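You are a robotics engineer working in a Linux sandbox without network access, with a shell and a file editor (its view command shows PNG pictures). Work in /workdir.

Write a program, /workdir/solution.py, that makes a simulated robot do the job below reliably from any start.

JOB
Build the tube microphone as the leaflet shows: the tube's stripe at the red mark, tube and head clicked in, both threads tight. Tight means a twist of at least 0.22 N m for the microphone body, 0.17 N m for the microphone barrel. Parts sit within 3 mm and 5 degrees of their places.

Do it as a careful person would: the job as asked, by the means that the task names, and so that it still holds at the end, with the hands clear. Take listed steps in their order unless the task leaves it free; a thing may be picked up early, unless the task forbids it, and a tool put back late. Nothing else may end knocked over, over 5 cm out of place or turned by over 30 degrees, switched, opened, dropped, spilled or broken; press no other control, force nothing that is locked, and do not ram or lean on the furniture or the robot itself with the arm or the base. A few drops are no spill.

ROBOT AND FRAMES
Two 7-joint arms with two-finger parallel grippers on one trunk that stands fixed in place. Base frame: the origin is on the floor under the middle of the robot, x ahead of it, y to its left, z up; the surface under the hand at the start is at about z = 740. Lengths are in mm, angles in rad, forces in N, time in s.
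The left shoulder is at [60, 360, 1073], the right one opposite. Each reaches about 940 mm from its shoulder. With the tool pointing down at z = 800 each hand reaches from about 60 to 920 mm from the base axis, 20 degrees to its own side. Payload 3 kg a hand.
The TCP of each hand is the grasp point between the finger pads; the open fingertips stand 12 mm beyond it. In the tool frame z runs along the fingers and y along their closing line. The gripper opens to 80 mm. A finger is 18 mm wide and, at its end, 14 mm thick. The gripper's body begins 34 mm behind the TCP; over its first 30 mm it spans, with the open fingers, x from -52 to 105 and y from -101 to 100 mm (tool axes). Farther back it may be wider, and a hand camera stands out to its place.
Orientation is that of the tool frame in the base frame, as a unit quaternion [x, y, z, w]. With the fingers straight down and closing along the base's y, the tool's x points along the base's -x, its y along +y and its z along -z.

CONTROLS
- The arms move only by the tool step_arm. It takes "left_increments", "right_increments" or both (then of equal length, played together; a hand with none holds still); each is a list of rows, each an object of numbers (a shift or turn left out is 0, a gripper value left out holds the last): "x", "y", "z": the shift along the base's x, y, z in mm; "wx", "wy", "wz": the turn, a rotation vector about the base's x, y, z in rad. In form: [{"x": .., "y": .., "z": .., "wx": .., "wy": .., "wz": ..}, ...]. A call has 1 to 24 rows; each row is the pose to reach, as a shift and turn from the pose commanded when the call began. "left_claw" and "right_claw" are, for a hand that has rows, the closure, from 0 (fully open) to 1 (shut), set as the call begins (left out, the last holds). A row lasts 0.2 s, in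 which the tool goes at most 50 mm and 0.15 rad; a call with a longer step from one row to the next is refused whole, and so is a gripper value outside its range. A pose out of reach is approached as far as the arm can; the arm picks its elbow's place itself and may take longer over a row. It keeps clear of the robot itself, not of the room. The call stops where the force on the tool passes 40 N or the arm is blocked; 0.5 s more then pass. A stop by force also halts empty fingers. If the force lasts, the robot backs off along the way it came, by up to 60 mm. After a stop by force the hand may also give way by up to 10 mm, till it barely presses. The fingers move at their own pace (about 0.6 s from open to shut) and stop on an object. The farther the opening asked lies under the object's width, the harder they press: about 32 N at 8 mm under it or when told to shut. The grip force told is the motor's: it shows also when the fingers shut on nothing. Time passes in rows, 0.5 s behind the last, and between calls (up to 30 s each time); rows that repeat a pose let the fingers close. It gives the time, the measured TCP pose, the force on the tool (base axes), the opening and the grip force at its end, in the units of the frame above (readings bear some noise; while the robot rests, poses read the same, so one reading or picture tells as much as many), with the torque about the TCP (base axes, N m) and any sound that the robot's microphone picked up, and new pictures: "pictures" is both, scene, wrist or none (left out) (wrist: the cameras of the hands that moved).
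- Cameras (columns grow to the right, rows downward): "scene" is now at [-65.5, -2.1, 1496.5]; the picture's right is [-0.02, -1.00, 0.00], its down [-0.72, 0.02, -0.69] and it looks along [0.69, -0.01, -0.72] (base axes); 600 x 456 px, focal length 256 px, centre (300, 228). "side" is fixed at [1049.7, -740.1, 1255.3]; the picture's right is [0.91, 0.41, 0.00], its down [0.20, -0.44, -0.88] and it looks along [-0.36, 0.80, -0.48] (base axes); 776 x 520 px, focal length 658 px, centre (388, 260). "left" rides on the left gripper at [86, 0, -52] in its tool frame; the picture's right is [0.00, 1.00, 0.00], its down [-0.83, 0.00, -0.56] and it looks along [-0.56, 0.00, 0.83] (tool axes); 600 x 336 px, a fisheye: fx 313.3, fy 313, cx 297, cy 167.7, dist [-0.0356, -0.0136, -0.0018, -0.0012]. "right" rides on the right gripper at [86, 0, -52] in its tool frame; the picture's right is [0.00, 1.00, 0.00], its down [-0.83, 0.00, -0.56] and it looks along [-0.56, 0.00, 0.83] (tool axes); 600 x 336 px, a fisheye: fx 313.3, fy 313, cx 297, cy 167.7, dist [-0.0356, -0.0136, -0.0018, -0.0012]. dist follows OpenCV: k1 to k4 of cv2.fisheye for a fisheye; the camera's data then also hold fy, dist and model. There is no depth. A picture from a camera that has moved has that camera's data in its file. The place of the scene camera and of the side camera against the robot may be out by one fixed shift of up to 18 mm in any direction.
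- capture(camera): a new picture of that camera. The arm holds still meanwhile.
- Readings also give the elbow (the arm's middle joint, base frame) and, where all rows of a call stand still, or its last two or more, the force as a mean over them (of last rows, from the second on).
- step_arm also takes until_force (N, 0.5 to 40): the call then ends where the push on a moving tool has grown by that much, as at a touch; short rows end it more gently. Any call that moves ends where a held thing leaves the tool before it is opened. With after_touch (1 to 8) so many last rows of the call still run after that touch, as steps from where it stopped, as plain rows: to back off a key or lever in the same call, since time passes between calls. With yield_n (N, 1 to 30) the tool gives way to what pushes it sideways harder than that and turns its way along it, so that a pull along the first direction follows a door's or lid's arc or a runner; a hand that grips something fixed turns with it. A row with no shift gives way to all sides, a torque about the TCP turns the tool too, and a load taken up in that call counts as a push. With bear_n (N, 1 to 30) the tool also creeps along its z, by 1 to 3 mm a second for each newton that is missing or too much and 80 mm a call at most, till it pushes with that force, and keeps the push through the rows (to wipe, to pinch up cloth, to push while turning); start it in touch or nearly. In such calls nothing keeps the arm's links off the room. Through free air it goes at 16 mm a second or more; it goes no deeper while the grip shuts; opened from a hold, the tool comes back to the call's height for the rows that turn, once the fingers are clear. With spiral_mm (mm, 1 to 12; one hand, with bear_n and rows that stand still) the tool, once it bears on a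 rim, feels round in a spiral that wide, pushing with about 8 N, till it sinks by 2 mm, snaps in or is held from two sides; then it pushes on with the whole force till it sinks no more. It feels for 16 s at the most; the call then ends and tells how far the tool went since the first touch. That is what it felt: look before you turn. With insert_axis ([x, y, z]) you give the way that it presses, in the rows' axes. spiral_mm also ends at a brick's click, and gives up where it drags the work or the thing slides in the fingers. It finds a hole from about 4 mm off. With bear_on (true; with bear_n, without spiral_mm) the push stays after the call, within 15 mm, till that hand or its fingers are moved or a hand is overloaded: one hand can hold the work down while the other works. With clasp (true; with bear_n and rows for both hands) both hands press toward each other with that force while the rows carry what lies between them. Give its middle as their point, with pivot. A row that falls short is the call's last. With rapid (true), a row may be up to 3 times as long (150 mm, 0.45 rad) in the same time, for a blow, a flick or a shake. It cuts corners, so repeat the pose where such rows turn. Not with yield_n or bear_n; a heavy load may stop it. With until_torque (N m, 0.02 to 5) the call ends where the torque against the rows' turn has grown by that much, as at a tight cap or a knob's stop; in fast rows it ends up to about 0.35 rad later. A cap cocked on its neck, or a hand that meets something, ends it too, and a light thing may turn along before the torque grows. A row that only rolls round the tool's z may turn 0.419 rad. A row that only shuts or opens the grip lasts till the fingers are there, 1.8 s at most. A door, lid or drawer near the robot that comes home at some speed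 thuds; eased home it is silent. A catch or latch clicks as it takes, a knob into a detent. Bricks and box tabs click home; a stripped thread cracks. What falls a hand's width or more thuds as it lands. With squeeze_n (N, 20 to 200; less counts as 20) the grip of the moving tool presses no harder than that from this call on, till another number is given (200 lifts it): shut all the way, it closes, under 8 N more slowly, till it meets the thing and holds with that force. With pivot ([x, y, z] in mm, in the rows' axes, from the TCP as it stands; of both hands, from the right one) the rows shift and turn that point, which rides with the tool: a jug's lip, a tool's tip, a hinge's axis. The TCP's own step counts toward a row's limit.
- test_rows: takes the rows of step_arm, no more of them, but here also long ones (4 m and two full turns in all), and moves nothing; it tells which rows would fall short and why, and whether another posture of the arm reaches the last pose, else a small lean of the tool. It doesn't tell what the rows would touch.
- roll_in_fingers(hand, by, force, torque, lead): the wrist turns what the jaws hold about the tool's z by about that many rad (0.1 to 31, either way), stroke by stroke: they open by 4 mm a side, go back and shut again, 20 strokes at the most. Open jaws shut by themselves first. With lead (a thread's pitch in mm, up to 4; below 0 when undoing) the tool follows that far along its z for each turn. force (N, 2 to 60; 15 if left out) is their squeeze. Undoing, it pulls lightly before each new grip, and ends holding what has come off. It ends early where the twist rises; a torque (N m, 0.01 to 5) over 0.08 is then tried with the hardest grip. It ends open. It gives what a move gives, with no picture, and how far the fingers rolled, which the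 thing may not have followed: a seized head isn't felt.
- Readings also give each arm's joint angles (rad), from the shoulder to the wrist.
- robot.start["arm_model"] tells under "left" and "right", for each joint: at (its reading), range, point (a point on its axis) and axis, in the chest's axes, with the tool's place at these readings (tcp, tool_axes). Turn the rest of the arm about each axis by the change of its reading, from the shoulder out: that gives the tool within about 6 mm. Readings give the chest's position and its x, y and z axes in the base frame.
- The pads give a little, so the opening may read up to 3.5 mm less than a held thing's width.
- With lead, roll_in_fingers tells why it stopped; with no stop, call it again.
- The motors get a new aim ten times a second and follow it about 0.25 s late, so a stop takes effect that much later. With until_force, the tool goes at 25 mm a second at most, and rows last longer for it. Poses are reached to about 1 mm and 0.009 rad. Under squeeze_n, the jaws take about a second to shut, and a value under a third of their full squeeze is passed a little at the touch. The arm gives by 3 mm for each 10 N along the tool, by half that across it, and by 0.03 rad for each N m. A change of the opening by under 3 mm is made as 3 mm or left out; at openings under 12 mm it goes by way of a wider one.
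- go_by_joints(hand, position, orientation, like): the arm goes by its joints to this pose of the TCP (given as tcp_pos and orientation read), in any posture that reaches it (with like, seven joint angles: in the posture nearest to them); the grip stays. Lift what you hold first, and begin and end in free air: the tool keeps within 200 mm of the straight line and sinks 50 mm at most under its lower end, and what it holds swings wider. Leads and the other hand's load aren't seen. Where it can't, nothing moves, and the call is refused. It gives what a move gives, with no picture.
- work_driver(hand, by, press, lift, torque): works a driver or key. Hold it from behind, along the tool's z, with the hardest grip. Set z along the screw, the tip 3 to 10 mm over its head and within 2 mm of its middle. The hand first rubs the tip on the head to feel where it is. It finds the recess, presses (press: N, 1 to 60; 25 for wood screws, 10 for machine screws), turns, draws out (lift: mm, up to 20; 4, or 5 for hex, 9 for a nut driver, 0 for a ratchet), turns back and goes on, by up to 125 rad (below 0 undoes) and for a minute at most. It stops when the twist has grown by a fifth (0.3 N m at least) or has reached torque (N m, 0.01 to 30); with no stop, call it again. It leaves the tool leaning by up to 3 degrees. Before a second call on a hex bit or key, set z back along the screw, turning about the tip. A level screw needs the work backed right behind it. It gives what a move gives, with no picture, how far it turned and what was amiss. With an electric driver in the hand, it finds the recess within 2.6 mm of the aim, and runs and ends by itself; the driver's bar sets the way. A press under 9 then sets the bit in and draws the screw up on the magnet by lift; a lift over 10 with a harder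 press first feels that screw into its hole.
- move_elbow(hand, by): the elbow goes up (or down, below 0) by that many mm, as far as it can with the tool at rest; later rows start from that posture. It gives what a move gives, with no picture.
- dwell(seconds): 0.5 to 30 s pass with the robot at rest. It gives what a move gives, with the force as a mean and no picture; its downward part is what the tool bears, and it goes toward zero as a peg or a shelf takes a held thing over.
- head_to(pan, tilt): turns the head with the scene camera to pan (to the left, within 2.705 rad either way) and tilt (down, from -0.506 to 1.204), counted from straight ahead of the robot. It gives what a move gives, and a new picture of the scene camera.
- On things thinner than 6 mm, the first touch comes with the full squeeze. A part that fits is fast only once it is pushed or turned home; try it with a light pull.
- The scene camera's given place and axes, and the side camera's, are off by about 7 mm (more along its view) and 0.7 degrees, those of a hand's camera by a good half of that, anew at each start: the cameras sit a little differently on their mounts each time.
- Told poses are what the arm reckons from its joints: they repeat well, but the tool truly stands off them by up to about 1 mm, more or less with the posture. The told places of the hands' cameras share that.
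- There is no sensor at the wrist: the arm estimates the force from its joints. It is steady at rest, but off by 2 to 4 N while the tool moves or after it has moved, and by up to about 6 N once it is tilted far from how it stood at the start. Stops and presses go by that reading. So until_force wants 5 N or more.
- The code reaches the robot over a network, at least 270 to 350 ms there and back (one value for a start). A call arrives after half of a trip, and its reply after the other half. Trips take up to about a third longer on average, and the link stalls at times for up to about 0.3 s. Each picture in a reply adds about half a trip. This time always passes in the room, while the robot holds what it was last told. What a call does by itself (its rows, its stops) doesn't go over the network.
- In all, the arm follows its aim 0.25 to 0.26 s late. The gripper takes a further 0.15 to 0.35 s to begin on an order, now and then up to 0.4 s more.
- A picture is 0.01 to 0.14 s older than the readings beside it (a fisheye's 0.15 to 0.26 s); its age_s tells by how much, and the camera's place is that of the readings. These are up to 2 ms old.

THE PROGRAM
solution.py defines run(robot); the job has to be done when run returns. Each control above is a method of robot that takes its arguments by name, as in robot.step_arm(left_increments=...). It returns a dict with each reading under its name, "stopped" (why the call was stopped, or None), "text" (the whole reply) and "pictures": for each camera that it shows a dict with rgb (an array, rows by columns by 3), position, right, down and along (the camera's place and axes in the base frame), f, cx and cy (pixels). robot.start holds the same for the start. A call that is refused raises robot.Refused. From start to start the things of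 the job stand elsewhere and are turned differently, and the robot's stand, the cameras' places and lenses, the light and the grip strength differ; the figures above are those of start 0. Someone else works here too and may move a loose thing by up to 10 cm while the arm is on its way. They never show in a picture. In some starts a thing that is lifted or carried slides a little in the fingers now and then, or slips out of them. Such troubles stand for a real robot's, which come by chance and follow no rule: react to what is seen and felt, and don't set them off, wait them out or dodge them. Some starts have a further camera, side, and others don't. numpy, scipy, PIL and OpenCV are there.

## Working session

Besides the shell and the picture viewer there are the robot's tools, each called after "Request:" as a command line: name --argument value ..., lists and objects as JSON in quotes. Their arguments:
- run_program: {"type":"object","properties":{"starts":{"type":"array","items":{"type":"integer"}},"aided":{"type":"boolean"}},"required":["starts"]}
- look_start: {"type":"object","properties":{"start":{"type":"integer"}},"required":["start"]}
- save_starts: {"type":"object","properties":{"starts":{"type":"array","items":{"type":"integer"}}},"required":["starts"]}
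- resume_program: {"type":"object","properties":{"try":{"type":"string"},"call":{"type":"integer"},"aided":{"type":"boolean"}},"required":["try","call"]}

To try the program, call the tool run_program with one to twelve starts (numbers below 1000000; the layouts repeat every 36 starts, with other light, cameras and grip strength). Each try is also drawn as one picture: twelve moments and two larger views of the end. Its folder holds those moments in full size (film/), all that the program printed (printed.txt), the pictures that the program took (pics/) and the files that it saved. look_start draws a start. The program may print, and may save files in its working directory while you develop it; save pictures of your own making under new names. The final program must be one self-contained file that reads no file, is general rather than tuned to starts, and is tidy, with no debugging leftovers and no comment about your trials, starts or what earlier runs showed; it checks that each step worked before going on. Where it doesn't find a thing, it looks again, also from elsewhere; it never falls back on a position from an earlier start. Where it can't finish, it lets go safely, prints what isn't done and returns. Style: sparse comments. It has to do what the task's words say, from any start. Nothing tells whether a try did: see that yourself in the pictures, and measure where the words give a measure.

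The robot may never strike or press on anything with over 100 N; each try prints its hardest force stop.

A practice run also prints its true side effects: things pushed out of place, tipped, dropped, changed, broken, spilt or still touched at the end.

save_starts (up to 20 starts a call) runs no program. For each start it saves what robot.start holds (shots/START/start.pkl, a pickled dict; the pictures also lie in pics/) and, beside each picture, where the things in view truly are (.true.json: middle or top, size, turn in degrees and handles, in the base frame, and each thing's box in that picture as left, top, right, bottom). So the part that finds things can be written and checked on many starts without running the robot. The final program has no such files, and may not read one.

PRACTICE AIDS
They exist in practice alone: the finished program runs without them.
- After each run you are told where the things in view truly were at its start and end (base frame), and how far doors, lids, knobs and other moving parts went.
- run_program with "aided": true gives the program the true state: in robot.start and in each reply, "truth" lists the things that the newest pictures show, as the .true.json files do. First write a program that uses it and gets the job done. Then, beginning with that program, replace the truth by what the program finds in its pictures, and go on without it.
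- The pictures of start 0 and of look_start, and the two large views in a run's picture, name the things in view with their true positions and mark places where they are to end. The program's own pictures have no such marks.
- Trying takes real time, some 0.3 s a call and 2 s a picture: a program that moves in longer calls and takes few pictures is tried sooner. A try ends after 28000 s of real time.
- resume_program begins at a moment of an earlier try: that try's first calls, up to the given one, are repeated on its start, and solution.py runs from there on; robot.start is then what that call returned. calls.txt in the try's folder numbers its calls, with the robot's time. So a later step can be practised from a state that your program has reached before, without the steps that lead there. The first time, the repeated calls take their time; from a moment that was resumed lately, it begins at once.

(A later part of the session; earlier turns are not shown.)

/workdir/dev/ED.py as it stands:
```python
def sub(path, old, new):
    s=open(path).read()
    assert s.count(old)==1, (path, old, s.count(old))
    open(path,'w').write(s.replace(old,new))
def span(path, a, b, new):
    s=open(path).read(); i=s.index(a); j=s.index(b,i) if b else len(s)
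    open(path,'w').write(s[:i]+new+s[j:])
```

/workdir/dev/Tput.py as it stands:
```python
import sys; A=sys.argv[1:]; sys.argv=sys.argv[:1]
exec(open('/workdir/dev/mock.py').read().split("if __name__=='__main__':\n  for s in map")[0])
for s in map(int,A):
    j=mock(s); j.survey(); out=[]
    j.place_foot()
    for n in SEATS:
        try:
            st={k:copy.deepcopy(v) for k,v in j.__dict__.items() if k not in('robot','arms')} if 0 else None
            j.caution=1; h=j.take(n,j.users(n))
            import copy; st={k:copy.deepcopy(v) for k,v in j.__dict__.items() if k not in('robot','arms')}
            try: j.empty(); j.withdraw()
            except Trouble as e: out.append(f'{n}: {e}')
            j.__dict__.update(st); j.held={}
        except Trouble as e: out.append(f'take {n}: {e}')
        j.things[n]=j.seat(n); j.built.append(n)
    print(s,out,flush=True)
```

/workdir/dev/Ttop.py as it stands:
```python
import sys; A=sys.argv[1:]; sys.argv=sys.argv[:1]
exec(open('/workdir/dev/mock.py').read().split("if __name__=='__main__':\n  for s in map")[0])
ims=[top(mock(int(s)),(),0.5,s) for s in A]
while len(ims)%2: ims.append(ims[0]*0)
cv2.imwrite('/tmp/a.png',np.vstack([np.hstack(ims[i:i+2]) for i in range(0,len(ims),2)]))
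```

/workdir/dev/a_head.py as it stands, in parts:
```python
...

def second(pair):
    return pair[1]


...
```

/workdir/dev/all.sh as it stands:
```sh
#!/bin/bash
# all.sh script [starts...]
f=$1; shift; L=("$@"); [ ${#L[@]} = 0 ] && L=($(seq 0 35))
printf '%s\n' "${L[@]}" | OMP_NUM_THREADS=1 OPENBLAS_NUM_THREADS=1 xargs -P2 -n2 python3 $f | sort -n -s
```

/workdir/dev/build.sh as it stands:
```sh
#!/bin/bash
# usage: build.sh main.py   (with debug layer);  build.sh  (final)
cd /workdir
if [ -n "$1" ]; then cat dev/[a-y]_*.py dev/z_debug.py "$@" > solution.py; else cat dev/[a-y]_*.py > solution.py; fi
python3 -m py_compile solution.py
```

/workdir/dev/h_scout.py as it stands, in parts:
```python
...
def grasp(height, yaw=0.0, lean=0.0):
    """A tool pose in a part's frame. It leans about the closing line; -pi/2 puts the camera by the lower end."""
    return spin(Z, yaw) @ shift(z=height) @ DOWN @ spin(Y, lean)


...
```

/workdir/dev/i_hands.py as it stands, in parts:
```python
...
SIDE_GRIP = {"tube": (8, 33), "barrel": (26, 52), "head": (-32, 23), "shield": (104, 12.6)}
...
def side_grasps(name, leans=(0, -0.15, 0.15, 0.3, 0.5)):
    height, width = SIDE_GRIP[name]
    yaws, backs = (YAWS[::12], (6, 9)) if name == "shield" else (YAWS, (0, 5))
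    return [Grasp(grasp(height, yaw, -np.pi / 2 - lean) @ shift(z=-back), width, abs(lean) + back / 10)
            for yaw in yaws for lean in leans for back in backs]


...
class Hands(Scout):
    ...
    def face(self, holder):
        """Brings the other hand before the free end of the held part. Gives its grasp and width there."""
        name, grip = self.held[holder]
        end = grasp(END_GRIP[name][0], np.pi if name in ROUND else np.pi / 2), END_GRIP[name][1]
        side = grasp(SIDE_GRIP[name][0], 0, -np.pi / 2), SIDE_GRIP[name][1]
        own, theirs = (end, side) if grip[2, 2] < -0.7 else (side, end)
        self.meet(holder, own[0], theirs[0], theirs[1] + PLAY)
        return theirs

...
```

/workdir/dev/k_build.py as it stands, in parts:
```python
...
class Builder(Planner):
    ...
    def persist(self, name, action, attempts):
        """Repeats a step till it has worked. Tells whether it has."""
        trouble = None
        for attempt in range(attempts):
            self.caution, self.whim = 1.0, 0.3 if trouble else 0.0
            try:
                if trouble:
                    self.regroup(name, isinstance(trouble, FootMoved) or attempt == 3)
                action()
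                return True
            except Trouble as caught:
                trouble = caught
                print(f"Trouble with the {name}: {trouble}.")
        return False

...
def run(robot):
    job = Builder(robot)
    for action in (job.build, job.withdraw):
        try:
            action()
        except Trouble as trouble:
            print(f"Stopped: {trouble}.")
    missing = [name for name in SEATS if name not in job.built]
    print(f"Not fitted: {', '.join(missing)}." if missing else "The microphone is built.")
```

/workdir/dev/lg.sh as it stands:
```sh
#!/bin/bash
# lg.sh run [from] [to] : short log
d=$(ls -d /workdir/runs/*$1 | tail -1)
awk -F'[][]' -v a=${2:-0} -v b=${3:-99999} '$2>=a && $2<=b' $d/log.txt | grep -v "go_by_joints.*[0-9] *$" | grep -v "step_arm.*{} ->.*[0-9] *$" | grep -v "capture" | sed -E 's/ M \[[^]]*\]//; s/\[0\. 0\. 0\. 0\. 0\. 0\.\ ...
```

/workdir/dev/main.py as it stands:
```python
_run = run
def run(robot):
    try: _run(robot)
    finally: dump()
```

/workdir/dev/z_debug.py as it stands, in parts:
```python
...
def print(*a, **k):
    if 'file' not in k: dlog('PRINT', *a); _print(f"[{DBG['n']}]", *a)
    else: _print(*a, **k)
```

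```bash
cd /workdir/dev; cat > /tmp/e.py <<'EOF'
import sys; sys.path.insert(0,'/workdir/dev')
from ED import *
sub('i_hands.py','''        side = grasp(SIDE_GRIP[name][0], 0, -np.pi / 2), SIDE_GRIP[name][1]
''','''        side = side_grasps(name)[0][:2]
''')
EOF
python3 /tmp/e.py; time ./all.sh Tput.py 2 6 7 8
```

```text
2 []
6 []
7 []
8 []
real	0m41.981s
user	1m20.768s
sys	0m0.932s
```

```bash
cd /workdir/dev; cat > /tmp/e.py <<'EOF'
import sys; sys.path.insert(0,'/workdir/dev')
from ED import *
sub('a_head.py','''def second(pair):''','''SETBACKS = (Trouble, LookupError, ValueError)  # the last two come of pictures that show nothing to fit to


def second(pair):''')
sub('k_build.py','except Trouble as caught:','except SETBACKS as caught:')
sub('k_build.py','        except Trouble as trouble:\n            print(f"Stopped','        except SETBACKS as trouble:\n            print(f"Stopped')
sub('z_debug.py',"""    if 'file' not in k: dlog""","""    e = __import__('sys').exception()
    if 'file' not in k and e and not isinstance(e, Trouble): a += (__import__('traceback').format_exc(),)
    if 'file' not in k: dlog""")
EOF
python3 /tmp/e.py; python3 -V; ./build.sh dev/main.py
```

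```text
Python 3.13.15
```

Request:
run_program --starts '[201,204,195,196,202,206,209,215,212,200,192,199]' --aided true

```text
start 201: the program ran to its end; ended at 979 s after 413 calls; force stops 0; side effects: none; picture: runs/038_start201/film.png
truly, at the start (base frame, mm): microphone foot middle [763.0, -55.0, 762.0], turned -52.0 degrees; shock washer middle [675.0, -273.0, 747.0], turned -131.0 degrees; tube damper ring middle [711.0, 108.0, 746.0], turned -103.0 degrees; pop shield middle [590.0, 332.0, 852.0], turned 90.0 degrees; microphone body middle [569.0, -41.0, 764.0], turned 26.0 degrees; microphone tube middle [542.0, 187.0, 756.0], turned 150.0 degrees; microphone barrel middle [553.0, -216.0, 766.0], turned -137.0 degrees; capsule head middle [763.0, 226.0, 765.0], turned -177.0 degrees; leaflet middle [396.0, 93.0, 873.0], turned 86.0 degrees
truly, at the end (base frame, mm): microphone foot middle [682.0, -62.0, 762.0], turned -121.0 degrees; shock washer middle [697.0, -35.0, 766.0], turned -127.0 degrees; tube damper ring middle [697.0, -36.0, 844.0], turned -113.0 degrees; pop shield middle [655.0, -106.0, 871.0], turned 60.0 degrees; microphone body middle [697.0, -36.0, 797.0], turned 96.0 degrees; microphone tube middle [697.0, -36.0, 843.0], turned 99.0 degrees; microphone barrel middle [697.0, -36.0, 851.0], turned -83.0 degrees; capsule head middle [698.0, -36.0, 928.0], turned 45.0 degrees; drum head middle [440.0, -655.0, 809.0], turned -90.0 degrees
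[247] Trouble with the ring: the ring doesn't sit in its place.
[413] The microphone is built.
[413] calls 413 real 1481

start 204: the program ran to its end; ended at 1116 s after 510 calls; force stops 0; side effects: none; picture: runs/038_start204/film.png
truly, at the start (base frame, mm): microphone foot middle [792.0, -191.0, 762.0], turned 19.0 degrees; shock washer middle [825.0, -336.0, 747.0], turned -93.0 degrees; tube damper ring middle [845.0, -63.0, 746.0], turned -17.0 degrees; pop shield middle [640.0, 282.0, 852.0], turned 90.0 degrees; microphone body middle [618.0, -91.0, 764.0], turned -171.0 degrees; microphone tube middle [626.0, 43.0, 756.0], turned -70.0 degrees; microphone barrel middle [608.0, -335.0, 766.0], turned -39.0 degrees; capsule head middle [805.0, 47.0, 765.0], turned -112.0 degrees; leaflet middle [405.0, -92.0, 873.0], turned 91.0 degrees; drum head middle [490.0, -705.0, 809.0], turned -90.0 degrees
truly, at the end (base frame, mm): microphone foot middle [726.0, -92.0, 762.0], turned 86.0 degrees; shock washer middle [723.0, -121.0, 766.0], turned -84.0 degrees; tube damper ring middle [845.0, -63.0, 746.0], turned -17.0 degrees; pop shield middle [640.0, 282.0, 852.0], turned 90.0 degrees; microphone body middle [724.0, -122.0, 797.0], turned 171.0 degrees; microphone tube middle [724.0, -122.0, 843.0], turned 170.0 degrees; microphone barrel middle [608.0, -335.0, 766.0], turned -39.0 degrees; capsule head middle [805.0, 47.0, 765.0], turned -112.0 degrees; drum head middle [490.0, -705.0, 809.0], turned -90.0 degrees
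[81] Trouble with the washer: the washer has slipped out of the fingers.
[270] Trouble with the ring: no hand can take the ring.
[304] Trouble with the ring: no hand can take the ring.
[332] Trouble with the ring: no hand can take the ring.
[390] Trouble with the ring: no hand can take the ring.
[419] Trouble with the ring: no hand can take the ring.
[450] Trouble with the ring: no hand can take the ring.
[479] Trouble with the ring: no hand can take the ring.
[508] Trouble with the ring: no hand can take the ring.
[508] Stopped: the ring couldn't be put in place.
[510] Not fitted: ring, barrel, head, shield.
[510] calls 510 real 1376

start 195: the program ran to its end; ended at 610 s after 238 calls; force stops 0; side effects: tm tube is still touched; picture: runs/038_start195/film.png
truly, at the start (base frame, mm): microphone foot middle [836.0, 240.0, 762.0], turned -99.0 degrees; shock washer middle [854.0, -21.0, 747.0], turned -85.0 degrees; tube damper ring middle [658.0, 171.0, 746.0], turned 71.0 degrees; pop shield middle [590.0, 382.0, 852.0], turned 90.0 degrees; microphone body middle [665.0, -224.0, 764.0], turned -9.0 degrees; microphone tube middle [501.0, 313.0, 756.0], turned -90.0 degrees; microphone barrel middle [664.0, -60.0, 766.0], turned 149.0 degrees; capsule head middle [575.0, 431.0, 765.0], turned -3.0 degrees; leaflet middle [361.0, 30.0, 873.0], turned 90.0 degrees
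truly, at the end (base frame, mm): microphone foot middle [701.0, 175.0, 762.0], turned -13.0 degrees; shock washer middle [672.0, 182.0, 766.0], turned -131.0 degrees; tube damper ring middle [631.0, 110.0, 746.0], turned 70.0 degrees; pop shield middle [590.0, 382.0, 852.0], turned 90.0 degrees; microphone body middle [671.0, 182.0, 797.0], turned -46.0 degrees; microphone tube middle [406.0, 505.0, 1130.0], turned -157.0 degrees; microphone barrel middle [664.0, -60.0, 766.0], turned 149.0 degrees; capsule head middle [575.0, 431.0, 765.0], turned -3.0 degrees; drum head middle [440.0, -605.0, 809.0], turned -90.0 degrees
[218] Trouble with the tube: there is no room to set the tube down.
[218] Trouble with the tube: there is no room for both hands at the tube.
[218] Trouble with the tube: there is no room for both hands at the tube.
[236] Trouble with the tube: there is no room for both hands at the tube.
[238] Trouble with the tube: there is no room for both hands at the tube.
[238] Trouble with the tube: there is no room for both hands at the tube.
[238] Trouble with the tube: there is no room for both hands at the tube.
[238] Trouble with the tube: there is no room for both hands at the tube.
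[238] Stopped: the tube couldn't be put in place.
[238] Stopped: there is no room for both hands at the tube.
[238] Not fitted: tube, ring, barrel, head, shield.
[238] calls 238 real 1044

start 196: the program ran to its end; ended at 935 s after 413 calls; force stops 1, the hardest at 40 N; side effects: tm tube is still touched; picture: runs/038_start196/film.png
truly, at the start (base frame, mm): microphone foot middle [789.0, -120.0, 762.0], turned 15.0 degrees; shock washer middle [816.0, 68.0, 747.0], turned 46.0 degrees; tube damper ring middle [759.0, 326.0, 746.0], turned 134.0 degrees; pop shield middle [590.0, 382.0, 852.0], turned 90.0 degrees; microphone body middle [613.0, -126.0, 764.0], turned 97.0 degrees; microphone tube middle [739.0, 202.0, 756.0], turned -174.0 degrees; microphone barrel middle [620.0, 53.0, 766.0], turned -67.0 degrees; capsule head middle [504.0, 190.0, 765.0], turned 168.0 degrees; leaflet middle [361.0, 30.0, 873.0], turned 90.0 degrees; drum head middle [440.0, -605.0, 809.0], turned -90.0 degrees
truly, at the end (base frame, mm): microphone foot middle [760.0, -187.0, 762.0], turned -49.0 degrees; shock washer middle [739.0, -165.0, 766.0], turned 26.0 degrees; tube damper ring middle [759.0, 326.0, 746.0], turned 134.0 degrees; pop shield middle [590.0, 382.0, 852.0], turned 90.0 degrees; microphone body middle [740.0, -165.0, 797.0], turned -74.0 degrees; microphone tube middle [750.0, -76.0, 893.0], turned 79.0 degrees; microphone barrel middle [620.0, 53.0, 766.0], turned -67.0 degrees; capsule head middle [504.0, 190.0, 765.0], turned 168.0 degrees; leaflet middle [361.0, 30.0, 873.0], turned 90.0 degrees
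[91] Trouble with the foot: stopped in row 2 (right hand): the force on the tool passed its limit at 40 N (the readings are from after the stop); the commanded pose is now the measured one.
[242] Trouble with the tube: the tube has swung in the fingers.
[258] Trouble with the tube: the fingers didn't get hold of the tube.
[277] Trouble with the tube: the fingers didn't get hold of the tube.
[320] Trouble with the tube: the fingers didn't get hold of the tube.
[340] Trouble with the tube: the fingers didn't get hold of the tube.
[346] Trouble with the tube: the tube has swung in the fingers.
[372] Trouble with the tube: the tube has swung in the fingers.
[392] Trouble with the tube: the fingers didn't get hold of the tube.
[392] Stopped: the tube couldn't be put in place.
[413] Stopped: the fingers didn't get hold of the tube.
[413] Not fitted: tube, ring, barrel, head, shield.
[413] calls 413 real 1355

start 202: the program ran to its end; ended at 988 s after 427 calls; force stops 0; side effects: none; picture: runs/038_start202/film.png
truly, at the start (base frame, mm): microphone foot middle [513.0, 6.0, 762.0], turned -130.0 degrees; shock washer middle [678.0, 230.0, 747.0], turned 3.0 degrees; tube damper ring middle [480.0, -236.0, 746.0], turned 83.0 degrees; pop shield middle [710.0, -282.0, 852.0], turned -90.0 degrees; microphone body middle [596.0, 215.0, 764.0], turned 162.0 degrees; microphone tube middle [773.0, -226.0, 756.0], turned -16.0 degrees; microphone barrel middle [693.0, 67.0, 766.0], turned 67.0 degrees; capsule head middle [703.0, -335.0, 765.0], turned -89.0 degrees
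truly, at the end (base frame, mm): microphone foot middle [512.0, 7.0, 762.0], turned -130.0 degrees; shock washer middle [531.0, 30.0, 766.0], turned -21.0 degrees; tube damper ring middle [532.0, 30.0, 844.0], turned 89.0 degrees; pop shield middle [479.0, -33.0, 871.0], turned -130.0 degrees; microphone body middle [532.0, 30.0, 797.0], turned -113.0 degrees; microphone tube middle [532.0, 30.0, 843.0], turned -112.0 degrees; microphone barrel middle [532.0, 30.0, 851.0], turned 83.0 degrees; capsule head middle [532.0, 31.0, 928.0], turned -28.0 degrees
[190] Trouble with the tube: the tube doesn't go on.
[426] The microphone is built.
[426] calls 426 real 1450

start 206: the program ran to its end; ended at 1079 s after 479 calls; force stops 1, the hardest at 42 N; side effects: none; picture: runs/038_start206/film.png
truly, at the start (base frame, mm): microphone foot middle [769.0, 127.0, 762.0], turned 130.0 degrees; shock washer middle [587.0, 22.0, 747.0], turned -63.0 degrees; tube damper ring middle [576.0, 169.0, 746.0], turned -105.0 degrees; pop shield middle [590.0, 482.0, 852.0], turned 90.0 degrees; microphone body middle [663.0, -23.0, 764.0], turned -16.0 degrees; microphone tube middle [559.0, 249.0, 756.0], turned -152.0 degrees; microphone barrel middle [856.0, -88.0, 766.0], turned 15.0 degrees; capsule head middle [759.0, 441.0, 765.0], turned -25.0 degrees; leaflet middle [380.0, 106.0, 873.0], turned 86.0 degrees
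truly, at the end (base frame, mm): microphone foot middle [682.0, 129.0, 762.0], turned 55.0 degrees; shock washer middle [665.0, 104.0, 766.0], turned -51.0 degrees; tube damper ring middle [665.0, 104.0, 844.0], turned -87.0 degrees; pop shield middle [712.0, 171.0, 871.0], turned 55.0 degrees; microphone body middle [665.0, 104.0, 797.0], turned -103.0 degrees; microphone tube middle [665.0, 104.0, 843.0], turned -100.0 degrees; microphone barrel middle [665.0, 104.0, 851.0], turned -71.0 degrees; capsule head middle [665.0, 103.0, 928.0], turned -32.0 degrees; drum head middle [440.0, -505.0, 809.0], turned -90.0 degrees; drum shell middle [495.0, -790.0, 790.0], turned -90.0 degrees
[364] Trouble with the head: the head has slipped out of the fingers.
  return _methods._mean(a, axis=axis, dtype=dtype,
  ret = ret.dtype.type(ret / rcount)
[479] The microphone is built.
[479] calls 479 real 1533

start 209: the program ran to its end; ended at 884 s after 386 calls; force stops 0; side effects: none; picture: runs/038_start209/film.png
truly, at the start (base frame, mm): microphone foot middle [688.0, -104.0, 762.0], turned 179.0 degrees; shock washer middle [511.0, 27.0, 747.0], turned 118.0 degrees; tube damper ring middle [451.0, -100.0, 746.0], turned -68.0 degrees; pop shield middle [660.0, -432.0, 852.0], turned -90.0 degrees; microphone body middle [544.0, -57.0, 764.0], turned 4.0 degrees; microphone tube middle [429.0, -237.0, 756.0], turned 69.0 degrees; microphone barrel middle [641.0, 119.0, 766.0], turned 49.0 degrees; capsule head middle [505.0, -472.0, 765.0], turned 75.0 degrees
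truly, at the end (base frame, mm): microphone foot middle [670.0, -94.0, 762.0], turned 170.0 degrees; shock washer middle [700.0, -99.0, 766.0], turned 108.0 degrees; tube damper ring middle [700.0, -100.0, 844.0], turned -139.0 degrees; pop shield middle [620.0, -85.0, 871.0], turned -10.0 degrees; microphone body middle [700.0, -100.0, 797.0], turned 111.0 degrees; microphone tube middle [700.0, -100.0, 843.0], turned 110.0 degrees; microphone barrel middle [700.0, -100.0, 851.0], turned 48.0 degrees; capsule head middle [700.0, -100.0, 928.0], turned -40.0 degrees
[386] The microphone is built.
[386] calls 386 real 1371

start 215: the program ran to its end; ended at 1004 s after 423 calls; force stops 0; side effects: none; picture: runs/038_start215/film.png
truly, at the start (base frame, mm): microphone foot middle [771.0, -119.0, 762.0], turned 102.0 degrees; shock washer middle [658.0, 162.0, 747.0], turned 23.0 degrees; tube damper ring middle [572.0, 256.0, 746.0], turned -87.0 degrees; pop shield middle [590.0, 482.0, 852.0], turned 90.0 degrees; microphone body middle [804.0, 154.0, 764.0], turned 98.0 degrees; microphone tube middle [843.0, 228.0, 756.0], turned -109.0 degrees; microphone barrel middle [620.0, 55.0, 766.0], turned 108.0 degrees; capsule head middle [648.0, 261.0, 765.0], turned -85.0 degrees; drum head middle [440.0, -505.0, 809.0], turned -90.0 degrees; leaflet middle [356.0, 76.0, 873.0], turned 91.0 degrees
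truly, at the end (base frame, mm): microphone foot middle [660.0, -95.0, 762.0], turned 41.0 degrees; shock washer middle [637.0, -114.0, 766.0], turned -26.0 degrees; tube damper ring middle [637.0, -114.0, 844.0], turned -83.0 degrees; pop shield middle [699.0, -61.0, 871.0], turned 41.0 degrees; microphone body middle [637.0, -114.0, 797.0], turned 173.0 degrees; microphone tube middle [637.0, -114.0, 843.0], turned 173.0 degrees; microphone barrel middle [637.0, -114.0, 851.0], turned 52.0 degrees; capsule head middle [637.0, -114.0, 928.0], turned -6.0 degrees; drum head middle [440.0, -505.0, 809.0], turned -90.0 degrees; drum shell middle [495.0, -790.0, 790.0], turned -90.0 degrees
[216] Trouble with the ring: the fingers didn't get hold of the ring.
[423] The microphone is built.
[423] calls 423 real 1438

start 212: the program ran to its end; ended at 2285 s after 1316 calls; force stops 2, the hardest at 77 N; side effects: none; picture: runs/038_start212/film.png
truly, at the start (base frame, mm): microphone foot middle [822.0, 116.0, 762.0], turned -20.0 degrees; shock washer middle [623.0, 52.0, 747.0], turned -152.0 degrees; tube damper ring middle [738.0, 233.0, 746.0], turned -93.0 degrees; pop shield middle [590.0, 332.0, 852.0], turned 90.0 degrees; microphone body middle [827.0, -134.0, 764.0], turned 40.0 degrees; microphone tube middle [435.0, 218.0, 756.0], turned 53.0 degrees; microphone barrel middle [733.0, -393.0, 766.0], turned 68.0 degrees; capsule head middle [641.0, 269.0, 765.0], turned 125.0 degrees; leaflet middle [434.0, -62.0, 873.0], turned 76.0 degrees; drum head middle [440.0, -655.0, 809.0], turned -90.0 degrees
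truly, at the end (base frame, mm): microphone foot middle [785.0, 170.0, 762.0], turned 40.0 degrees; shock washer middle [680.0, -60.0, 747.0], turned 150.0 degrees; tube damper ring middle [738.0, 233.0, 746.0], turned -93.0 degrees; pop shield middle [590.0, 332.0, 852.0], turned 88.0 degrees; microphone body middle [827.0, -134.0, 764.0], turned 40.0 degrees; microphone tube middle [435.0, 218.0, 756.0], turned 53.0 degrees; microphone barrel middle [733.0, -393.0, 766.0], turned 68.0 degrees; capsule head middle [641.0, 269.0, 765.0], turned 125.0 degrees; drum head middle [440.0, -655.0, 809.0], turned -90.0 degrees
[226] Trouble with the washer: no hand can take the washer.
[260] Trouble with the washer: stopped (left hand): the force on the tool passed its limit at 77 N (the readings are from after the stop); the commanded pose is now the measured one.
[422] Trouble with the washer: no hand can take the washer.
[623] Trouble with the washer: no hand can take the washer.
[792] Trouble with the washer: no hand can take the washer.
[963] Trouble with the washer: no hand can take the washer.
[1139] Trouble with the washer: no hand can take the washer.
[1314] Trouble with the washer: no hand can take the washer.
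[1314] Stopped: the washer couldn't be put in place.
[1316] Not fitted: washer, body, tube, ring, barrel, head, shield.
[1316] calls 1316 real 2416

start 200: the program ran to its end; ended at 942 s after 340 calls; force stops 0; side effects: none; picture: runs/038_start200/film.png
truly, at the start (base frame, mm): microphone foot middle [814.0, 91.0, 762.0], turned 131.0 degrees; shock washer middle [555.0, -47.0, 747.0], turned 90.0 degrees; tube damper ring middle [516.0, 332.0, 746.0], turned -114.0 degrees; pop shield middle [590.0, 432.0, 852.0], turned 90.0 degrees; microphone body middle [574.0, 213.0, 764.0], turned 139.0 degrees; microphone tube middle [752.0, 273.0, 756.0], turned -147.0 degrees; microphone barrel middle [631.0, 63.0, 766.0], turned 30.0 degrees; capsule head middle [790.0, 410.0, 765.0], turned -29.0 degrees; leaflet middle [361.0, 80.0, 873.0], turned 90.0 degrees
truly, at the end (base frame, mm): microphone foot middle [813.0, 92.0, 762.0], turned 132.0 degrees; shock washer middle [590.0, -118.0, 747.0], turned 90.0 degrees; tube damper ring middle [516.0, 332.0, 746.0], turned -114.0 degrees; pop shield middle [590.0, 432.0, 852.0], turned 90.0 degrees; microphone body middle [574.0, 213.0, 764.0], turned 139.0 degrees; microphone tube middle [752.0, 273.0, 756.0], turned -147.0 degrees; microphone barrel middle [631.0, 63.0, 766.0], turned 30.0 degrees; capsule head middle [790.0, 410.0, 765.0], turned -29.0 degrees; drum head middle [440.0, -555.0, 809.0], turned -90.0 degrees
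[41] Trouble with the foot: the fingers didn't get hold of the foot.
[81] Trouble with the foot: the fingers didn't get hold of the foot.
[123] Trouble with the foot: the fingers didn't get hold of the foot.
[164] Trouble with the foot: the fingers didn't get hold of the foot.
[188] Trouble with the washer: the washer doesn't go on.
[199] Trouble with the washer: the washer doesn't go on.
[210] Trouble with the washer: the washer doesn't go on.
[244] Trouble with the washer: the fingers didn't get hold of the foot.
[296] Trouble with the washer: stopped in row 13 (left hand): the arm was blocked (upper arm on something outside); the commanded pose is now the measured one.
[308] Trouble with the washer: the washer doesn't go on.
[319] Trouble with the washer: the washer doesn't go on.
[331] Trouble with the washer: the washer doesn't go on.
[331] Stopped: the washer couldn't be put in place.
[340] Not fitted: washer, body, tube, ring, barrel, head, shield.
[340] calls 340 real 1511

start 192: the program ran to its end; ended at 1209 s after 527 calls; force stops 0; side effects: none; picture: runs/038_start192/film.png
truly, at the start (base frame, mm): microphone foot middle [409.0, -155.0, 762.0], turned 91.0 degrees; shock washer middle [547.0, 39.0, 747.0], turned 56.0 degrees; tube damper ring middle [656.0, -123.0, 746.0], turned 9.0 degrees; pop shield middle [660.0, -332.0, 852.0], turned -90.0 degrees; microphone body middle [358.0, 128.0, 764.0], turned 18.0 degrees; microphone tube middle [550.0, -166.0, 756.0], turned -51.0 degrees; microphone barrel middle [617.0, 146.0, 766.0], turned -71.0 degrees; capsule head middle [597.0, -277.0, 765.0], turned -134.0 degrees; leaflet middle [881.0, 22.0, 873.0], turned -92.0 degrees
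truly, at the end (base frame, mm): microphone foot middle [407.0, -157.0, 762.0], turned 90.0 degrees; shock washer middle [407.0, -187.0, 766.0], turned 64.0 degrees; tube damper ring middle [407.0, -187.0, 844.0], turned -3.0 degrees; pop shield middle [407.0, -105.0, 871.0], turned -90.0 degrees; microphone body middle [407.0, -187.0, 797.0], turned -147.0 degrees; microphone tube middle [407.0, -187.0, 843.0], turned -148.0 degrees; microphone barrel middle [407.0, -187.0, 851.0], turned -115.0 degrees; capsule head middle [407.0, -187.0, 928.0], turned -107.0 degrees
[64] Trouble with the body: the body has slipped out of the fingers.
[340] Trouble with the head: the head has slipped out of the fingers.
[407] Trouble with the head: the head has slipped out of the fingers.
[527] The microphone is built.
[527] calls 527 real 1601

start 199: the program ran to its end; ended at 1067 s after 453 calls; force stops 0; side effects: none; picture: runs/038_start199/film.png
truly, at the start (base frame, mm): microphone foot middle [734.0, 15.0, 762.0], turned -19.0 degrees; shock washer middle [525.0, -123.0, 747.0], turned 51.0 degrees; tube damper ring middle [526.0, 432.0, 746.0], turned -74.0 degrees; pop shield middle [590.0, 482.0, 852.0], turned 90.0 degrees; microphone body middle [584.0, -15.0, 764.0], turned 137.0 degrees; microphone tube middle [534.0, 216.0, 756.0], turned -125.0 degrees; microphone barrel middle [858.0, -148.0, 766.0], turned -5.0 degrees; capsule head middle [738.0, 317.0, 765.0], turned -179.0 degrees; leaflet middle [361.0, 130.0, 873.0], turned 90.0 degrees; drum head middle [440.0, -505.0, 809.0], turned -90.0 degrees
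truly, at the end (base frame, mm): microphone foot middle [714.0, 27.0, 762.0], turned -50.0 degrees; shock washer middle [696.0, 50.0, 766.0], turned 60.0 degrees; tube damper ring middle [695.0, 50.0, 844.0], turned -138.0 degrees; pop shield middle [747.0, -13.0, 871.0], turned 130.0 degrees; microphone body middle [695.0, 50.0, 797.0], turned 147.0 degrees; microphone tube middle [695.0, 50.0, 843.0], turned 146.0 degrees; microphone barrel middle [695.0, 50.0, 851.0], turned -78.0 degrees; capsule head middle [696.0, 51.0, 928.0], turned 9.0 degrees; drum head middle [440.0, -505.0, 809.0], turned -90.0 degrees; drum shell middle [495.0, -790.0, 790.0], turned -90.0 degrees
[35] Trouble with the foot: the foot isn't where it was.
[453] The microphone is built.
[453] calls 453 real 1485
```

```bash
cd /workdir/dev; W=200 ./lg.sh 038_start200 28 85
```

```text
[28] best tube q 0.43 [771.67 261.09 758.32] hd 151 tilt 96
[28] spot tube True [771.77 261.04 758.53] hd 151 tilt 96
[28] CHECKPOINT foot
[28] choose ring left w39 cost 0.00
[28] choose barrel left w52 cost 0.00
[28] choose body left w52 cost 0.00
[28] choose tube left w33 cost 0.00
[28] choose head left w23 cost 0.00
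[28] choose washer left w43 cost 0.00
[28] choose shield None
[28] choose shield None
[28] choose shield None
[28] choose shield left w10 cost 0.00
[28] choose washer left w43 cost 0.00
[28] choose body left w52 cost 0.00
[28] choose tube left w33 cost 0.00
[28] choose ring left w39 cost 0.00
[28] choose barrel left w52 cost 0.50
[28] choose head left w23 cost 0.00
[28] choose shield left w10 cost 0.00
[28] choose washer left w43 cost 0.00
[28] choose body left w52 cost 0.00
[28] choose tube None
[28] choose ring left w39 cost 0.00
[28] choose barrel right w52 cost 0.15
[28] choose head None
[28] choose shield left w10 cost 0.00
[28] choose washer left w43 cost 0.00
[28] choose body left w52 cost 0.00
[28] choose tube None
[28] choose ring left w39 cost 0.00
[28] choose barrel right w52 cost 0.15
[28] choose head None
[28] choose shield None
[28] choose shield None
[28] choose shield None
[28] choose shield None
[28] choose shield None
[28] choose shield None
[28] choose shield None
[28] choose shield None
[28] choose shield None
[28] choose shield left w10 cost 0.00
[28] choose washer left w43 cost 0.00
[28] choose body left w52 cost 0.00
[28] choose tube None
[28] choose ring left w39 cost 0.00
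[28] choose barrel right w52 cost 0.00
[28] choose head None
[28] choose shield None
[28] choose shield None
[28] choose shield None
[28] choose shield None
[28] choose shield None
[28] choose shield None
[28] choose shield None
[28] choose shield None
[28] choose shield None
[28] choose shield left w10 cost 0.00
[28] choose washer right w43 cost 0.00
[28] choose body right w52 cost 0.00
[28] choose tube left w33 cost 0.00
[28] choose ring None
[28] choose ring None
[28] choose barrel left w52 cost 0.00
[28] choose head left w23 cost 0.00
[28] choose shield left w10 cost 0.00
[28] choose washer left w43 cost 0.00
[28] choose body left w52 cost 0.00
[28] choose tube None
[28] choose ring left w39 cost 0.00
[28] choose barrel right w52 cost 0.15
[28] choose head None
[28] choose shield None
[28] choose shield None
[28] choose shield None
[28] choose shield None
[28] choose shield None
[28] choose shield None
[28] choose shield None
[28] choose shield None
[28] choose shield None
[28] choose shield None
[28] choose shield None
[28] choose shield None
[28] choose shield left w10 cost 0.00
[28] choose washer left w43 cost 0.00
[28] choose body left w52 cost 0.00
[28] choose tube None
[28] choose ring left w39 cost 0.00
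[28] choose barrel right w52 cost 0.00
[28] choose head None
[28] choose shield None
[28] choose shield None
[28] choose shield None
[28] choose shield left w10 cost 0.00
[28] choose washer left w43 cost 0.00
[28] choose body left w52 cost 0.00
[28] choose tube None
[28] choose ring left w39 cost 0.00
[28] choose barrel right w52 cost 0.00
[28] choose head None
[28] foot_course [815.11 88.75 740. ] hd -49 tilt 0 -> [(5, 7, '[772.77 -1.28 740. ] hd -1 tilt 0'), (0, 12, '[683.06 -69.66 740. ] hd -104 tilt 0')]
[29] t97 step_arm left {'left_claw': 0.68} -> [758.7 268. 867.3] F [0. 0.2 0.8] w 26.2 0.0 
[31] fit group <lambda> 0.60 at [815.23 88.36 739.97] moved [ 0.37 -0.16 -0.03] [-0. -0. 0.27]
[31] sight_work [815.23 88.36 739.97] hd -49 tilt 0 TRUE foot [814.0, 91.0, 762.0] yaw 131.0 tilt 0 z [740.0, 785.0]
[34] fit group <lambda> 0.62 at [815.13 87.56 740.29] moved [ 0.54 -0.6 0.29] [-0. -0. -0.]
[34] sight_work [815.13 87.56 740.29] hd -49 tilt 0 TRUE foot [814.0, 91.0, 762.0] yaw 131.0 tilt 0 z [740.0, 785.0]
[38] t110 step_arm left [ 0. -0. -25. 0. 0. 0.] {'until_force': 12} -> [795.1 111. 773. ] F [ 0.3 -0.5 3. ] w 26.2 0.1 
[39] t112 step_arm left {'left_claw': 1.0} -> [795.1 111. 773. ] F [ 0.4 -0.4 2.9] w 0.0 33.0 
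[40] t114 step_arm left {'left_claw': 0.67} -> [795.1 111. 773. ] F [ 0.5 -0.4 2.9] w 25.9 0.0 
[41] PRINT Trouble with the foot: the fingers didn't get hold of the foot.
[66] choose ring left w39 cost 0.00
[66] choose barrel left w52 cost 0.00
[66] choose body left w52 cost 0.00
[66] choose tube left w33 cost 0.00
[66] choose head left w23 cost 0.00
[66] choose washer right w43 cost 0.00
[66] choose shield None
[66] choose shield None
[66] choose shield None
[66] choose shield left w10 cost 0.00
[66] choose washer right w43 cost 0.00
[66] choose body left w52 cost 0.00
[66] choose tube left w33 cost 0.00
[66] choose ring left w39 cost 0.00
[66] choose barrel left w52 cost 0.50
[66] choose head left w23 cost 0.00
[66] choose shield left w10 cost 0.00
[66] choose washer left w43 cost 0.00
[66] choose body left w52 cost 0.00
[66] choose tube None
[66] choose ring left w39 cost 0.00
[66] choose barrel right w52 cost 0.15
[66] choose head None
[66] choose shield left w10 cost 0.00
[66] choose washer left w43 cost 0.00
[66] choose body left w52 cost 0.00
[66] choose tube None
[66] choose ring left w39 cost 0.00
[66] choose barrel right w52 cost 0.00
[66] choose head None
[66] choose shield None
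[66] choose shield None
[66] choose shield None
[66] choose shield None
[66] choose shield None
[66] choose shield None
[66] choose shield None
[66] choose shield None
[66] choose shield None
[66] choose shield None
[66] choose shield None
[66] choose shield None
[66] choose shield None
[66] choose shield None
[66] choose shield None
[66] choose shield left w10 cost 0.00
[66] choose washer right w43 cost 0.00
[66] choose body right w52 cost 0.00
[66] choose tube left w33 cost 0.00
[66] choose ring None
[66] choose ring None
[66] choose barrel left w52 cost 0.00
[66] choose head left w23 cost 0.00
[66] choose shield left w10 cost 0.00
[66] choose washer left w43 cost 0.00
[66] choose body left w52 cost 0.00
[66] choose tube None
[66] choose ring left w39 cost 0.00
[66] choose barrel right w52 cost 0.00
[66] choose head None
[66] choose shield None
[66] choose shield None
[66] choose shield None
[66] choose shield left w10 cost 0.00
[66] choose washer left w43 cost 0.00
[66] choose body left w52 cost 0.00
[66] choose tube None
[66] choose ring left w39 cost 0.00
[66] choose barrel right w52 cost 0.15
[66] choose head None
[66] choose shield None
[66] choose shield None
[66] choose shield None
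[66] choose shield None
[66] choose shield None
[66] choose shield None
[66] choose shield None
[66] choose shield None
[66] choose shield None
[66] choose shield None
[66] choose shield None
[66] choose shield None
[66] choose shield left w10 cost 0.00
[66] choose washer left w43 cost 0.00
[66] choose body left w52 cost 0.00
[66] choose tube None
[66] choose ring left w39 cost 0.00
[66] choose barrel right w52 cost 0.00
[66] choose head None
[66] choose shield None
[66] choose shield None
[66] choose shield None
[66] choose shield left w10 cost 0.00
[66] choose washer left w43 cost 0.00
[66] choose body left w52 cost 0.00
[66] choose tube None
[66] choose ring left w39 cost 0.00
[66] choose barrel right w52 cost 0.00
[66] choose head None
[66] choose shield left w10 cost 0.00
[66] choose washer left w43 cost 0.00
[66] choose body left w52 cost 0.00
[66] choose tube None
[66] choose ring left w39 cost 0.00
[66] choose barrel right w52 cost 0.00
[66] choose head None
[66] foot_course [814.43 89.23 740.29] hd -49 tilt 0 -> [(5, 7, '[772.3 -0.9 740.29] hd -1 tilt 0'), (0, 12, '[682.75 -69.49 740.29] hd -104 tilt 0')]
[71] fit group <lambda> 0.64 at [814.86 88.46 739.98] moved [ 0.87 -0.18 -0.02] [-0. -0. 0.08]
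[71] sight_work [814.86 88.46 739.98] hd -49 tilt 0 TRUE foot [814.0, 91.0, 762.0] yaw 131.0 tilt 0 z [740.0, 785.0]
[74] fit group <lambda> 0.62 at [815.45 87.59 740.38] moved [ 1.04 -0.12 0.38] [-0. -0. 0.07]
[74] sight_work [815.45 87.59 740.38] hd -49 tilt 0 TRUE foot [814.0, 91.0, 762.0] yaw 131.0 tilt 0 z [740.0, 785.0]
[78] t199 step_arm left [ 0. -0. -25. 0. 0. 0.] {'until_force': 12} -> [795.6 111.6 773.5] F [-0.2 -0.8 2.2] w 25.9 0.1 
[79] t201 step_arm left {'left_claw': 1.0} -> [795.6 111. 773.2] F [-0.4 0. 2.1] w 0.0 33.9 
[80] t203 step_arm left {'left_claw': 0.68} -> [795.6 111. 773.2] F [-0.4 0.3 2.1] w 25.9 0.0 
[81] PRINT Trouble with the foot: the fingers didn't get hold of the foot.
```

```bash
cd /workdir/dev; grep -E "PRINT|foot_course|DONE|nudge|put_down|hand_over|REFUSED" ../runs/038_start212/log.txt | cut -c1-220 | head -30; W=200 ./lg.sh 038_start212 70 112
```

```text
[50]    foot_course [821.6  116.58 740.  ] hd -20 tilt 0 -> [(1, 7, '[808.56 187.57 740.  ] hd 40 tilt 0'), (2, 9, '[685.35  82.39 740.  ] hd 40 tilt 0')]
[76]    foot_course [809.11 186.6  739.93] hd 40 tilt 0 -> [(2, 2, '[781.59 163.39 739.93] hd 40 tilt 0')]
[93]    foot_course [784.35 168.42 739.92] hd 40 tilt 0 -> []
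[93] DONE foot True TRUE foot [785.0, 170.0, 762.0] yaw 40.0 tilt 0 z [740.0, 785.0]
[112]    put_down left 
[131]    put_down left 
[150]    put_down left 
[169]    put_down left 
[188]    put_down left 
[207]    put_down left 
[226]    put_down left 
[226] PRINT Trouble with the washer: no hand can take the washer.
[260] PRINT Trouble with the washer: stopped (left hand): the force on the tool passed its limit at 77 N (the readings are from after the stop); the commanded pose is now the measured one.
[308]    put_down right 
[327]    put_down right 
[346]    put_down right 
[365]    put_down right 
[384]    put_down right 
[403]    put_down right 
[422]    put_down right 
[422] PRINT Trouble with the washer: no hand can take the washer.
[450]    foot_course [785.05 169.17 739.92] hd 40 tilt 0 -> []
[509]    put_down right 
[528]    put_down right 
[547]    put_down right 
[566]    put_down right 
[585]    put_down right 
[604]    put_down right 
[623]    put_down right 
[623] PRINT Trouble with the washer: no hand can take the washer.
[74] t192 step_arm left {'left_claw': 0.47} -> [849.3 220.7 777. ] F [ 1.6 -2. -2. ] w 42.0 0.1 
[76] fit group <lambda> 0.83 at [809.11 186.6 739.93] moved [ 0.89 -1.11 -0.07] [-0. -0. -0.4]
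[76] sight_work [809.11 186.6 739.93] hd 40 tilt 0 TRUE foot [810.0, 188.0, 762.0] yaw 40.0 tilt 0 z [740.0, 785.0]
[76] choose ring left w39 cost 0.00
[76] choose barrel right w52 cost 0.00
[76] choose body None
[76] choose tube None
[76] choose head None
[76] choose washer left w43 cost 0.00
[76] choose shield None
[76] choose shield None
[76] choose shield None
[76] choose shield None
[76] choose shield None
[76] choose shield None
[76] choose shield None
[76] choose shield None
[76] foot_course [809.11 186.6 739.93] hd 40 tilt 0 -> [(2, 2, '[781.59 163.39 739.93] hd 40 tilt 0')]
[77] t200 step_arm left {'left_claw': 0.57} -> [826.4 202.2 831.7] F [-0.4 -0.7 0.3] w 34.0 0.0 
[79] fit group <lambda> 0.75 at [809.32 186.07 740.17] moved [-0.18 -0.55 0.17] [-0. 0. -0.06]
[79] sight_work [809.32 186.07 740.17] hd 40 tilt 0 TRUE foot [810.0, 188.0, 762.0] yaw 40.0 tilt 0 z [740.0, 785.0]
[82] fit group <lambda> 0.68 at [809.05 186.49 740.21] moved [0.07 0.49 0.21] [-0. 0. -0.17]
[82] sight_work [809.05 186.49 740.21] hd 40 tilt 0 TRUE foot [810.0, 188.0, 762.0] yaw 40.0 tilt 0 z [740.0, 785.0]
[86] t213 step_arm left [ 3.97 -4.74 -24.22 0. 0. 0. ] {'until_force': 12} -> [850.3 220.7 776.3] F [ 2.1 -1.7 1.2] w 34.0 0.0 
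[87] t215 step_arm left {'left_claw': 0.93} -> [850. 220.8 775.9] F [ 0.7 -2.3 1. ] w 17.9 35.8 
[91] t221 step_arm left {'left_claw': 0.57} -> [824.7 203.1 776.9] F [1.8 0.6 0.8] w 33.9 0.0 
[93] fit group <lambda> 0.80 at [784.35 168.42 739.92] moved [ 5.45 2. -0.08] [-0. -0. 0.4]
[93] sight_work [784.35 168.42 739.92] hd 40 tilt 0 TRUE foot [785.0, 170.0, 762.0] yaw 40.0 tilt 0 z [740.0, 785.0]
[93] choose ring left w39 cost 0.00
[93] choose barrel right w52 cost 0.00
[93] choose body None
[93] choose tube None
[93] choose head None
[93] choose washer left w43 cost 0.00
[93] foot_course [784.35 168.42 739.92] hd 40 tilt 0 -> []
[93] DONE foot True TRUE foot [785.0, 170.0, 762.0] yaw 40.0 tilt 0 z [740.0, 785.0]
[93] CHECKPOINT washer
[93] choose washer None
[93] choose washer None
[93] choose washer left w43 cost -0.00
[94] t228 step_arm left {'left_claw': 0.26} -> [813.5 209. 837.2] F [ 0.9 -0.3 0.4] w 58.9 0.1 
[96] spot washer True [623.46 51.8 740. ] hd 0 tilt 0
[99] best washer q 0.44 [623.07 51.47 740. ] hd 0 tilt 0
[99] spot washer True [622.89 51.57 740. ] hd 0 tilt 0
[103] t241 step_arm left [ -0. -0. -25. 0. 0. 0.] {'until_force': 12} -> [623.4 52.1 752.7] F [-1. 0.4 0.7] w 58.9 0.2 
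[104] t243 step_arm left {'left_claw': 0.61} -> [623.4 52.1 752.8] F [-1. 0.4 0.6] w 41.5 36.1 
[106] fit washer <lambda> 0.77 at [622.95 51.88 764.99] moved [-0.37 -0. -0.28] [ 0. -0. -0.]
[106] has_swung left False washer at [ 0.35 0.09 12.72] z [ 0. 0. -1.] TRUE washer [624.0, 53.0, 772.0] yaw -152.0 tilt 0 z [765.0, 779.0]
[110] t252 step_arm left [ 0. 0. -15. 0. 0. 0.] {'until_force': 6} -> [680.5 -59.9 752.9] F [-1.1 -1.9 1.7] w 41.5 35.8 stopped in row 5 (left hand): felt; 
[111] t253 step_arm left {'left_claw': 0.28} -> [680.5 -59.9 752.9] F [-0.9 -2.1 1.3] w 57.5 0.1 
[112] put_down left 
[112] choose washer None
[112] choose washer None
[112] choose washer left w43 cost -0.00
```

```bash
cd /workdir/dev; sed -i 's/| grep -v "capture" |/| grep -v "capture" | grep -v " choose " |/' lg.sh; grep -v choose ../runs/038_start212/log.txt | awk -F'[][]' '$2>=226 && $2<=262' | sed -E 's/ +/ /g' | grep -v capture | cut -c1-210 | tail -22; python3 Ttop.py 32 24 15 16
```

```text
[238] t433 go_by_joints left {} -> [539.9 22.8 946.6] F [ 1.5 0. -0.7] M [-0.07 0.23 0.21] w 57.5 0.1 
[239] t436 go_by_joints left {} -> [612.6 53. 889.4] F [ 0.4 -0.6 -0.8] M [0.01 0.15 0.02] w 57.5 0.0 
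[240] t439 go_by_joints left {} -> [ 684.9 38.7 1070.5] F [-0.7 -0.6 1. ] M [0.03 0.23 0.1 ] w 57.5 0.1 
[242] t442 go_by_joints left {} -> [703.9 229.1 976.7] F [ 0.8 -3. 0.2] M [0.28 0.26 0.21] w 57.5 0.1 
[243] t444 go_by_joints left {} -> [ 684.9 336.1 1070.8] F [-0.9 -1.6 -0.1] M [0.02 0. 0.24] w 57.5 0.1 
[245] t447 go_by_joints left {} -> [ 563.5 458.6 1106.1] F [ 0.4 -0.9 -1.2] M [0.04 0.17 0.22] w 57.5 0.1 
[246] t449 go_by_joints left {} -> [ 399.6 519.8 1130.3] F [ 1.1 1.9 -0.7] M [-0.1 0.3 0.15] w 57.5 0.0 
[247] t453 go_by_joints right {} -> [ 490.2 -335.6 1079.7] F [-0.3 -1.4 -0.2] M [-0.01 0.31 0.14] w 80.0 0.1 
[249] t455 go_by_joints right {} -> [ 489. -174.3 968.9] F [-1.1 -3.5 0.7] M [ 0.28 -0.02 0.04] w 80.0 0.0 
[250] t458 go_by_joints right {} -> [ 490.9 -39.6 1080.1] F [ 0.1 -1.5 -1.2] M [-0.03 0.2 0.29] w 80.0 0.1 
[252] t462 go_by_joints right {} -> [ 593.1 -24.5 1005.3] F [-1.2 -1.8 0.2] M [0.07 0. 0.11] w 80.0 0.0 
[253] t465 go_by_joints right {} -> [ 685.3 -39.7 1070.5] F [-1.1 -0.2 2.7] M [ 0.07 -0.02 0.1 ] w 80.0 0.0 
[255] t468 go_by_joints right {} -> [ 685.4 -336. 1070.6] F [1. 1.5 4.9] M [-0.13 0.4 -0.14] w 80.0 0.1 
[256] best tube q 0.40 [413.11 221.32 757.96] hd -10 tilt 96
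[256] best head q 0.37 [648.87 259.67 764.95] hd 17 tilt 137
[257] t491 go_by_joints right {} -> [ 562.4 -443.3 1124.6] F [0. 0.9 2.7] M [-0.12 -0.02 0.05] w 80.0 0.1 
[258] t494 go_by_joints right {} -> [ 400.8 -520.1 1129.9] F [ 1. -0.4 1.4] M [-0.02 0.12 0.06] w 80.0 0.1 
[259] t496 go_by_joints left {} -> [460.2 414.5 954.1] F [ 1.1 -0.4 -1. ] M [0.11 0.24 0.08] w 57.5 0.0 
[260] t498 go_by_joints left {} -> [461.1 360.3 902.1] F [-1.4 2.1 1.4] M [-0.12 -0.16 0.29] w 57.5 0.2 stopped (left hand): the force on the tool passed its limit at 77 N (the readings are from after the stop)
[260] PRINT Trouble with the washer: stopped (left hand): the force on the tool passed its limit at 77 N (the readings are from after the stop); the commanded pose is now the measured one.
[261] t500 go_by_joints left {} -> [459.7 344.9 896.7] F [ 0.5 0.9 -2. ] M [-0.24 0.34 0.05] w 57.5 0.1 
[262] t502 go_by_joints left {} -> [455.1 353.7 888.1] F [ 1.3 -0.9 -1.1] M [ 0.05 0.27 -0.06] w 57.5 0.1 
```

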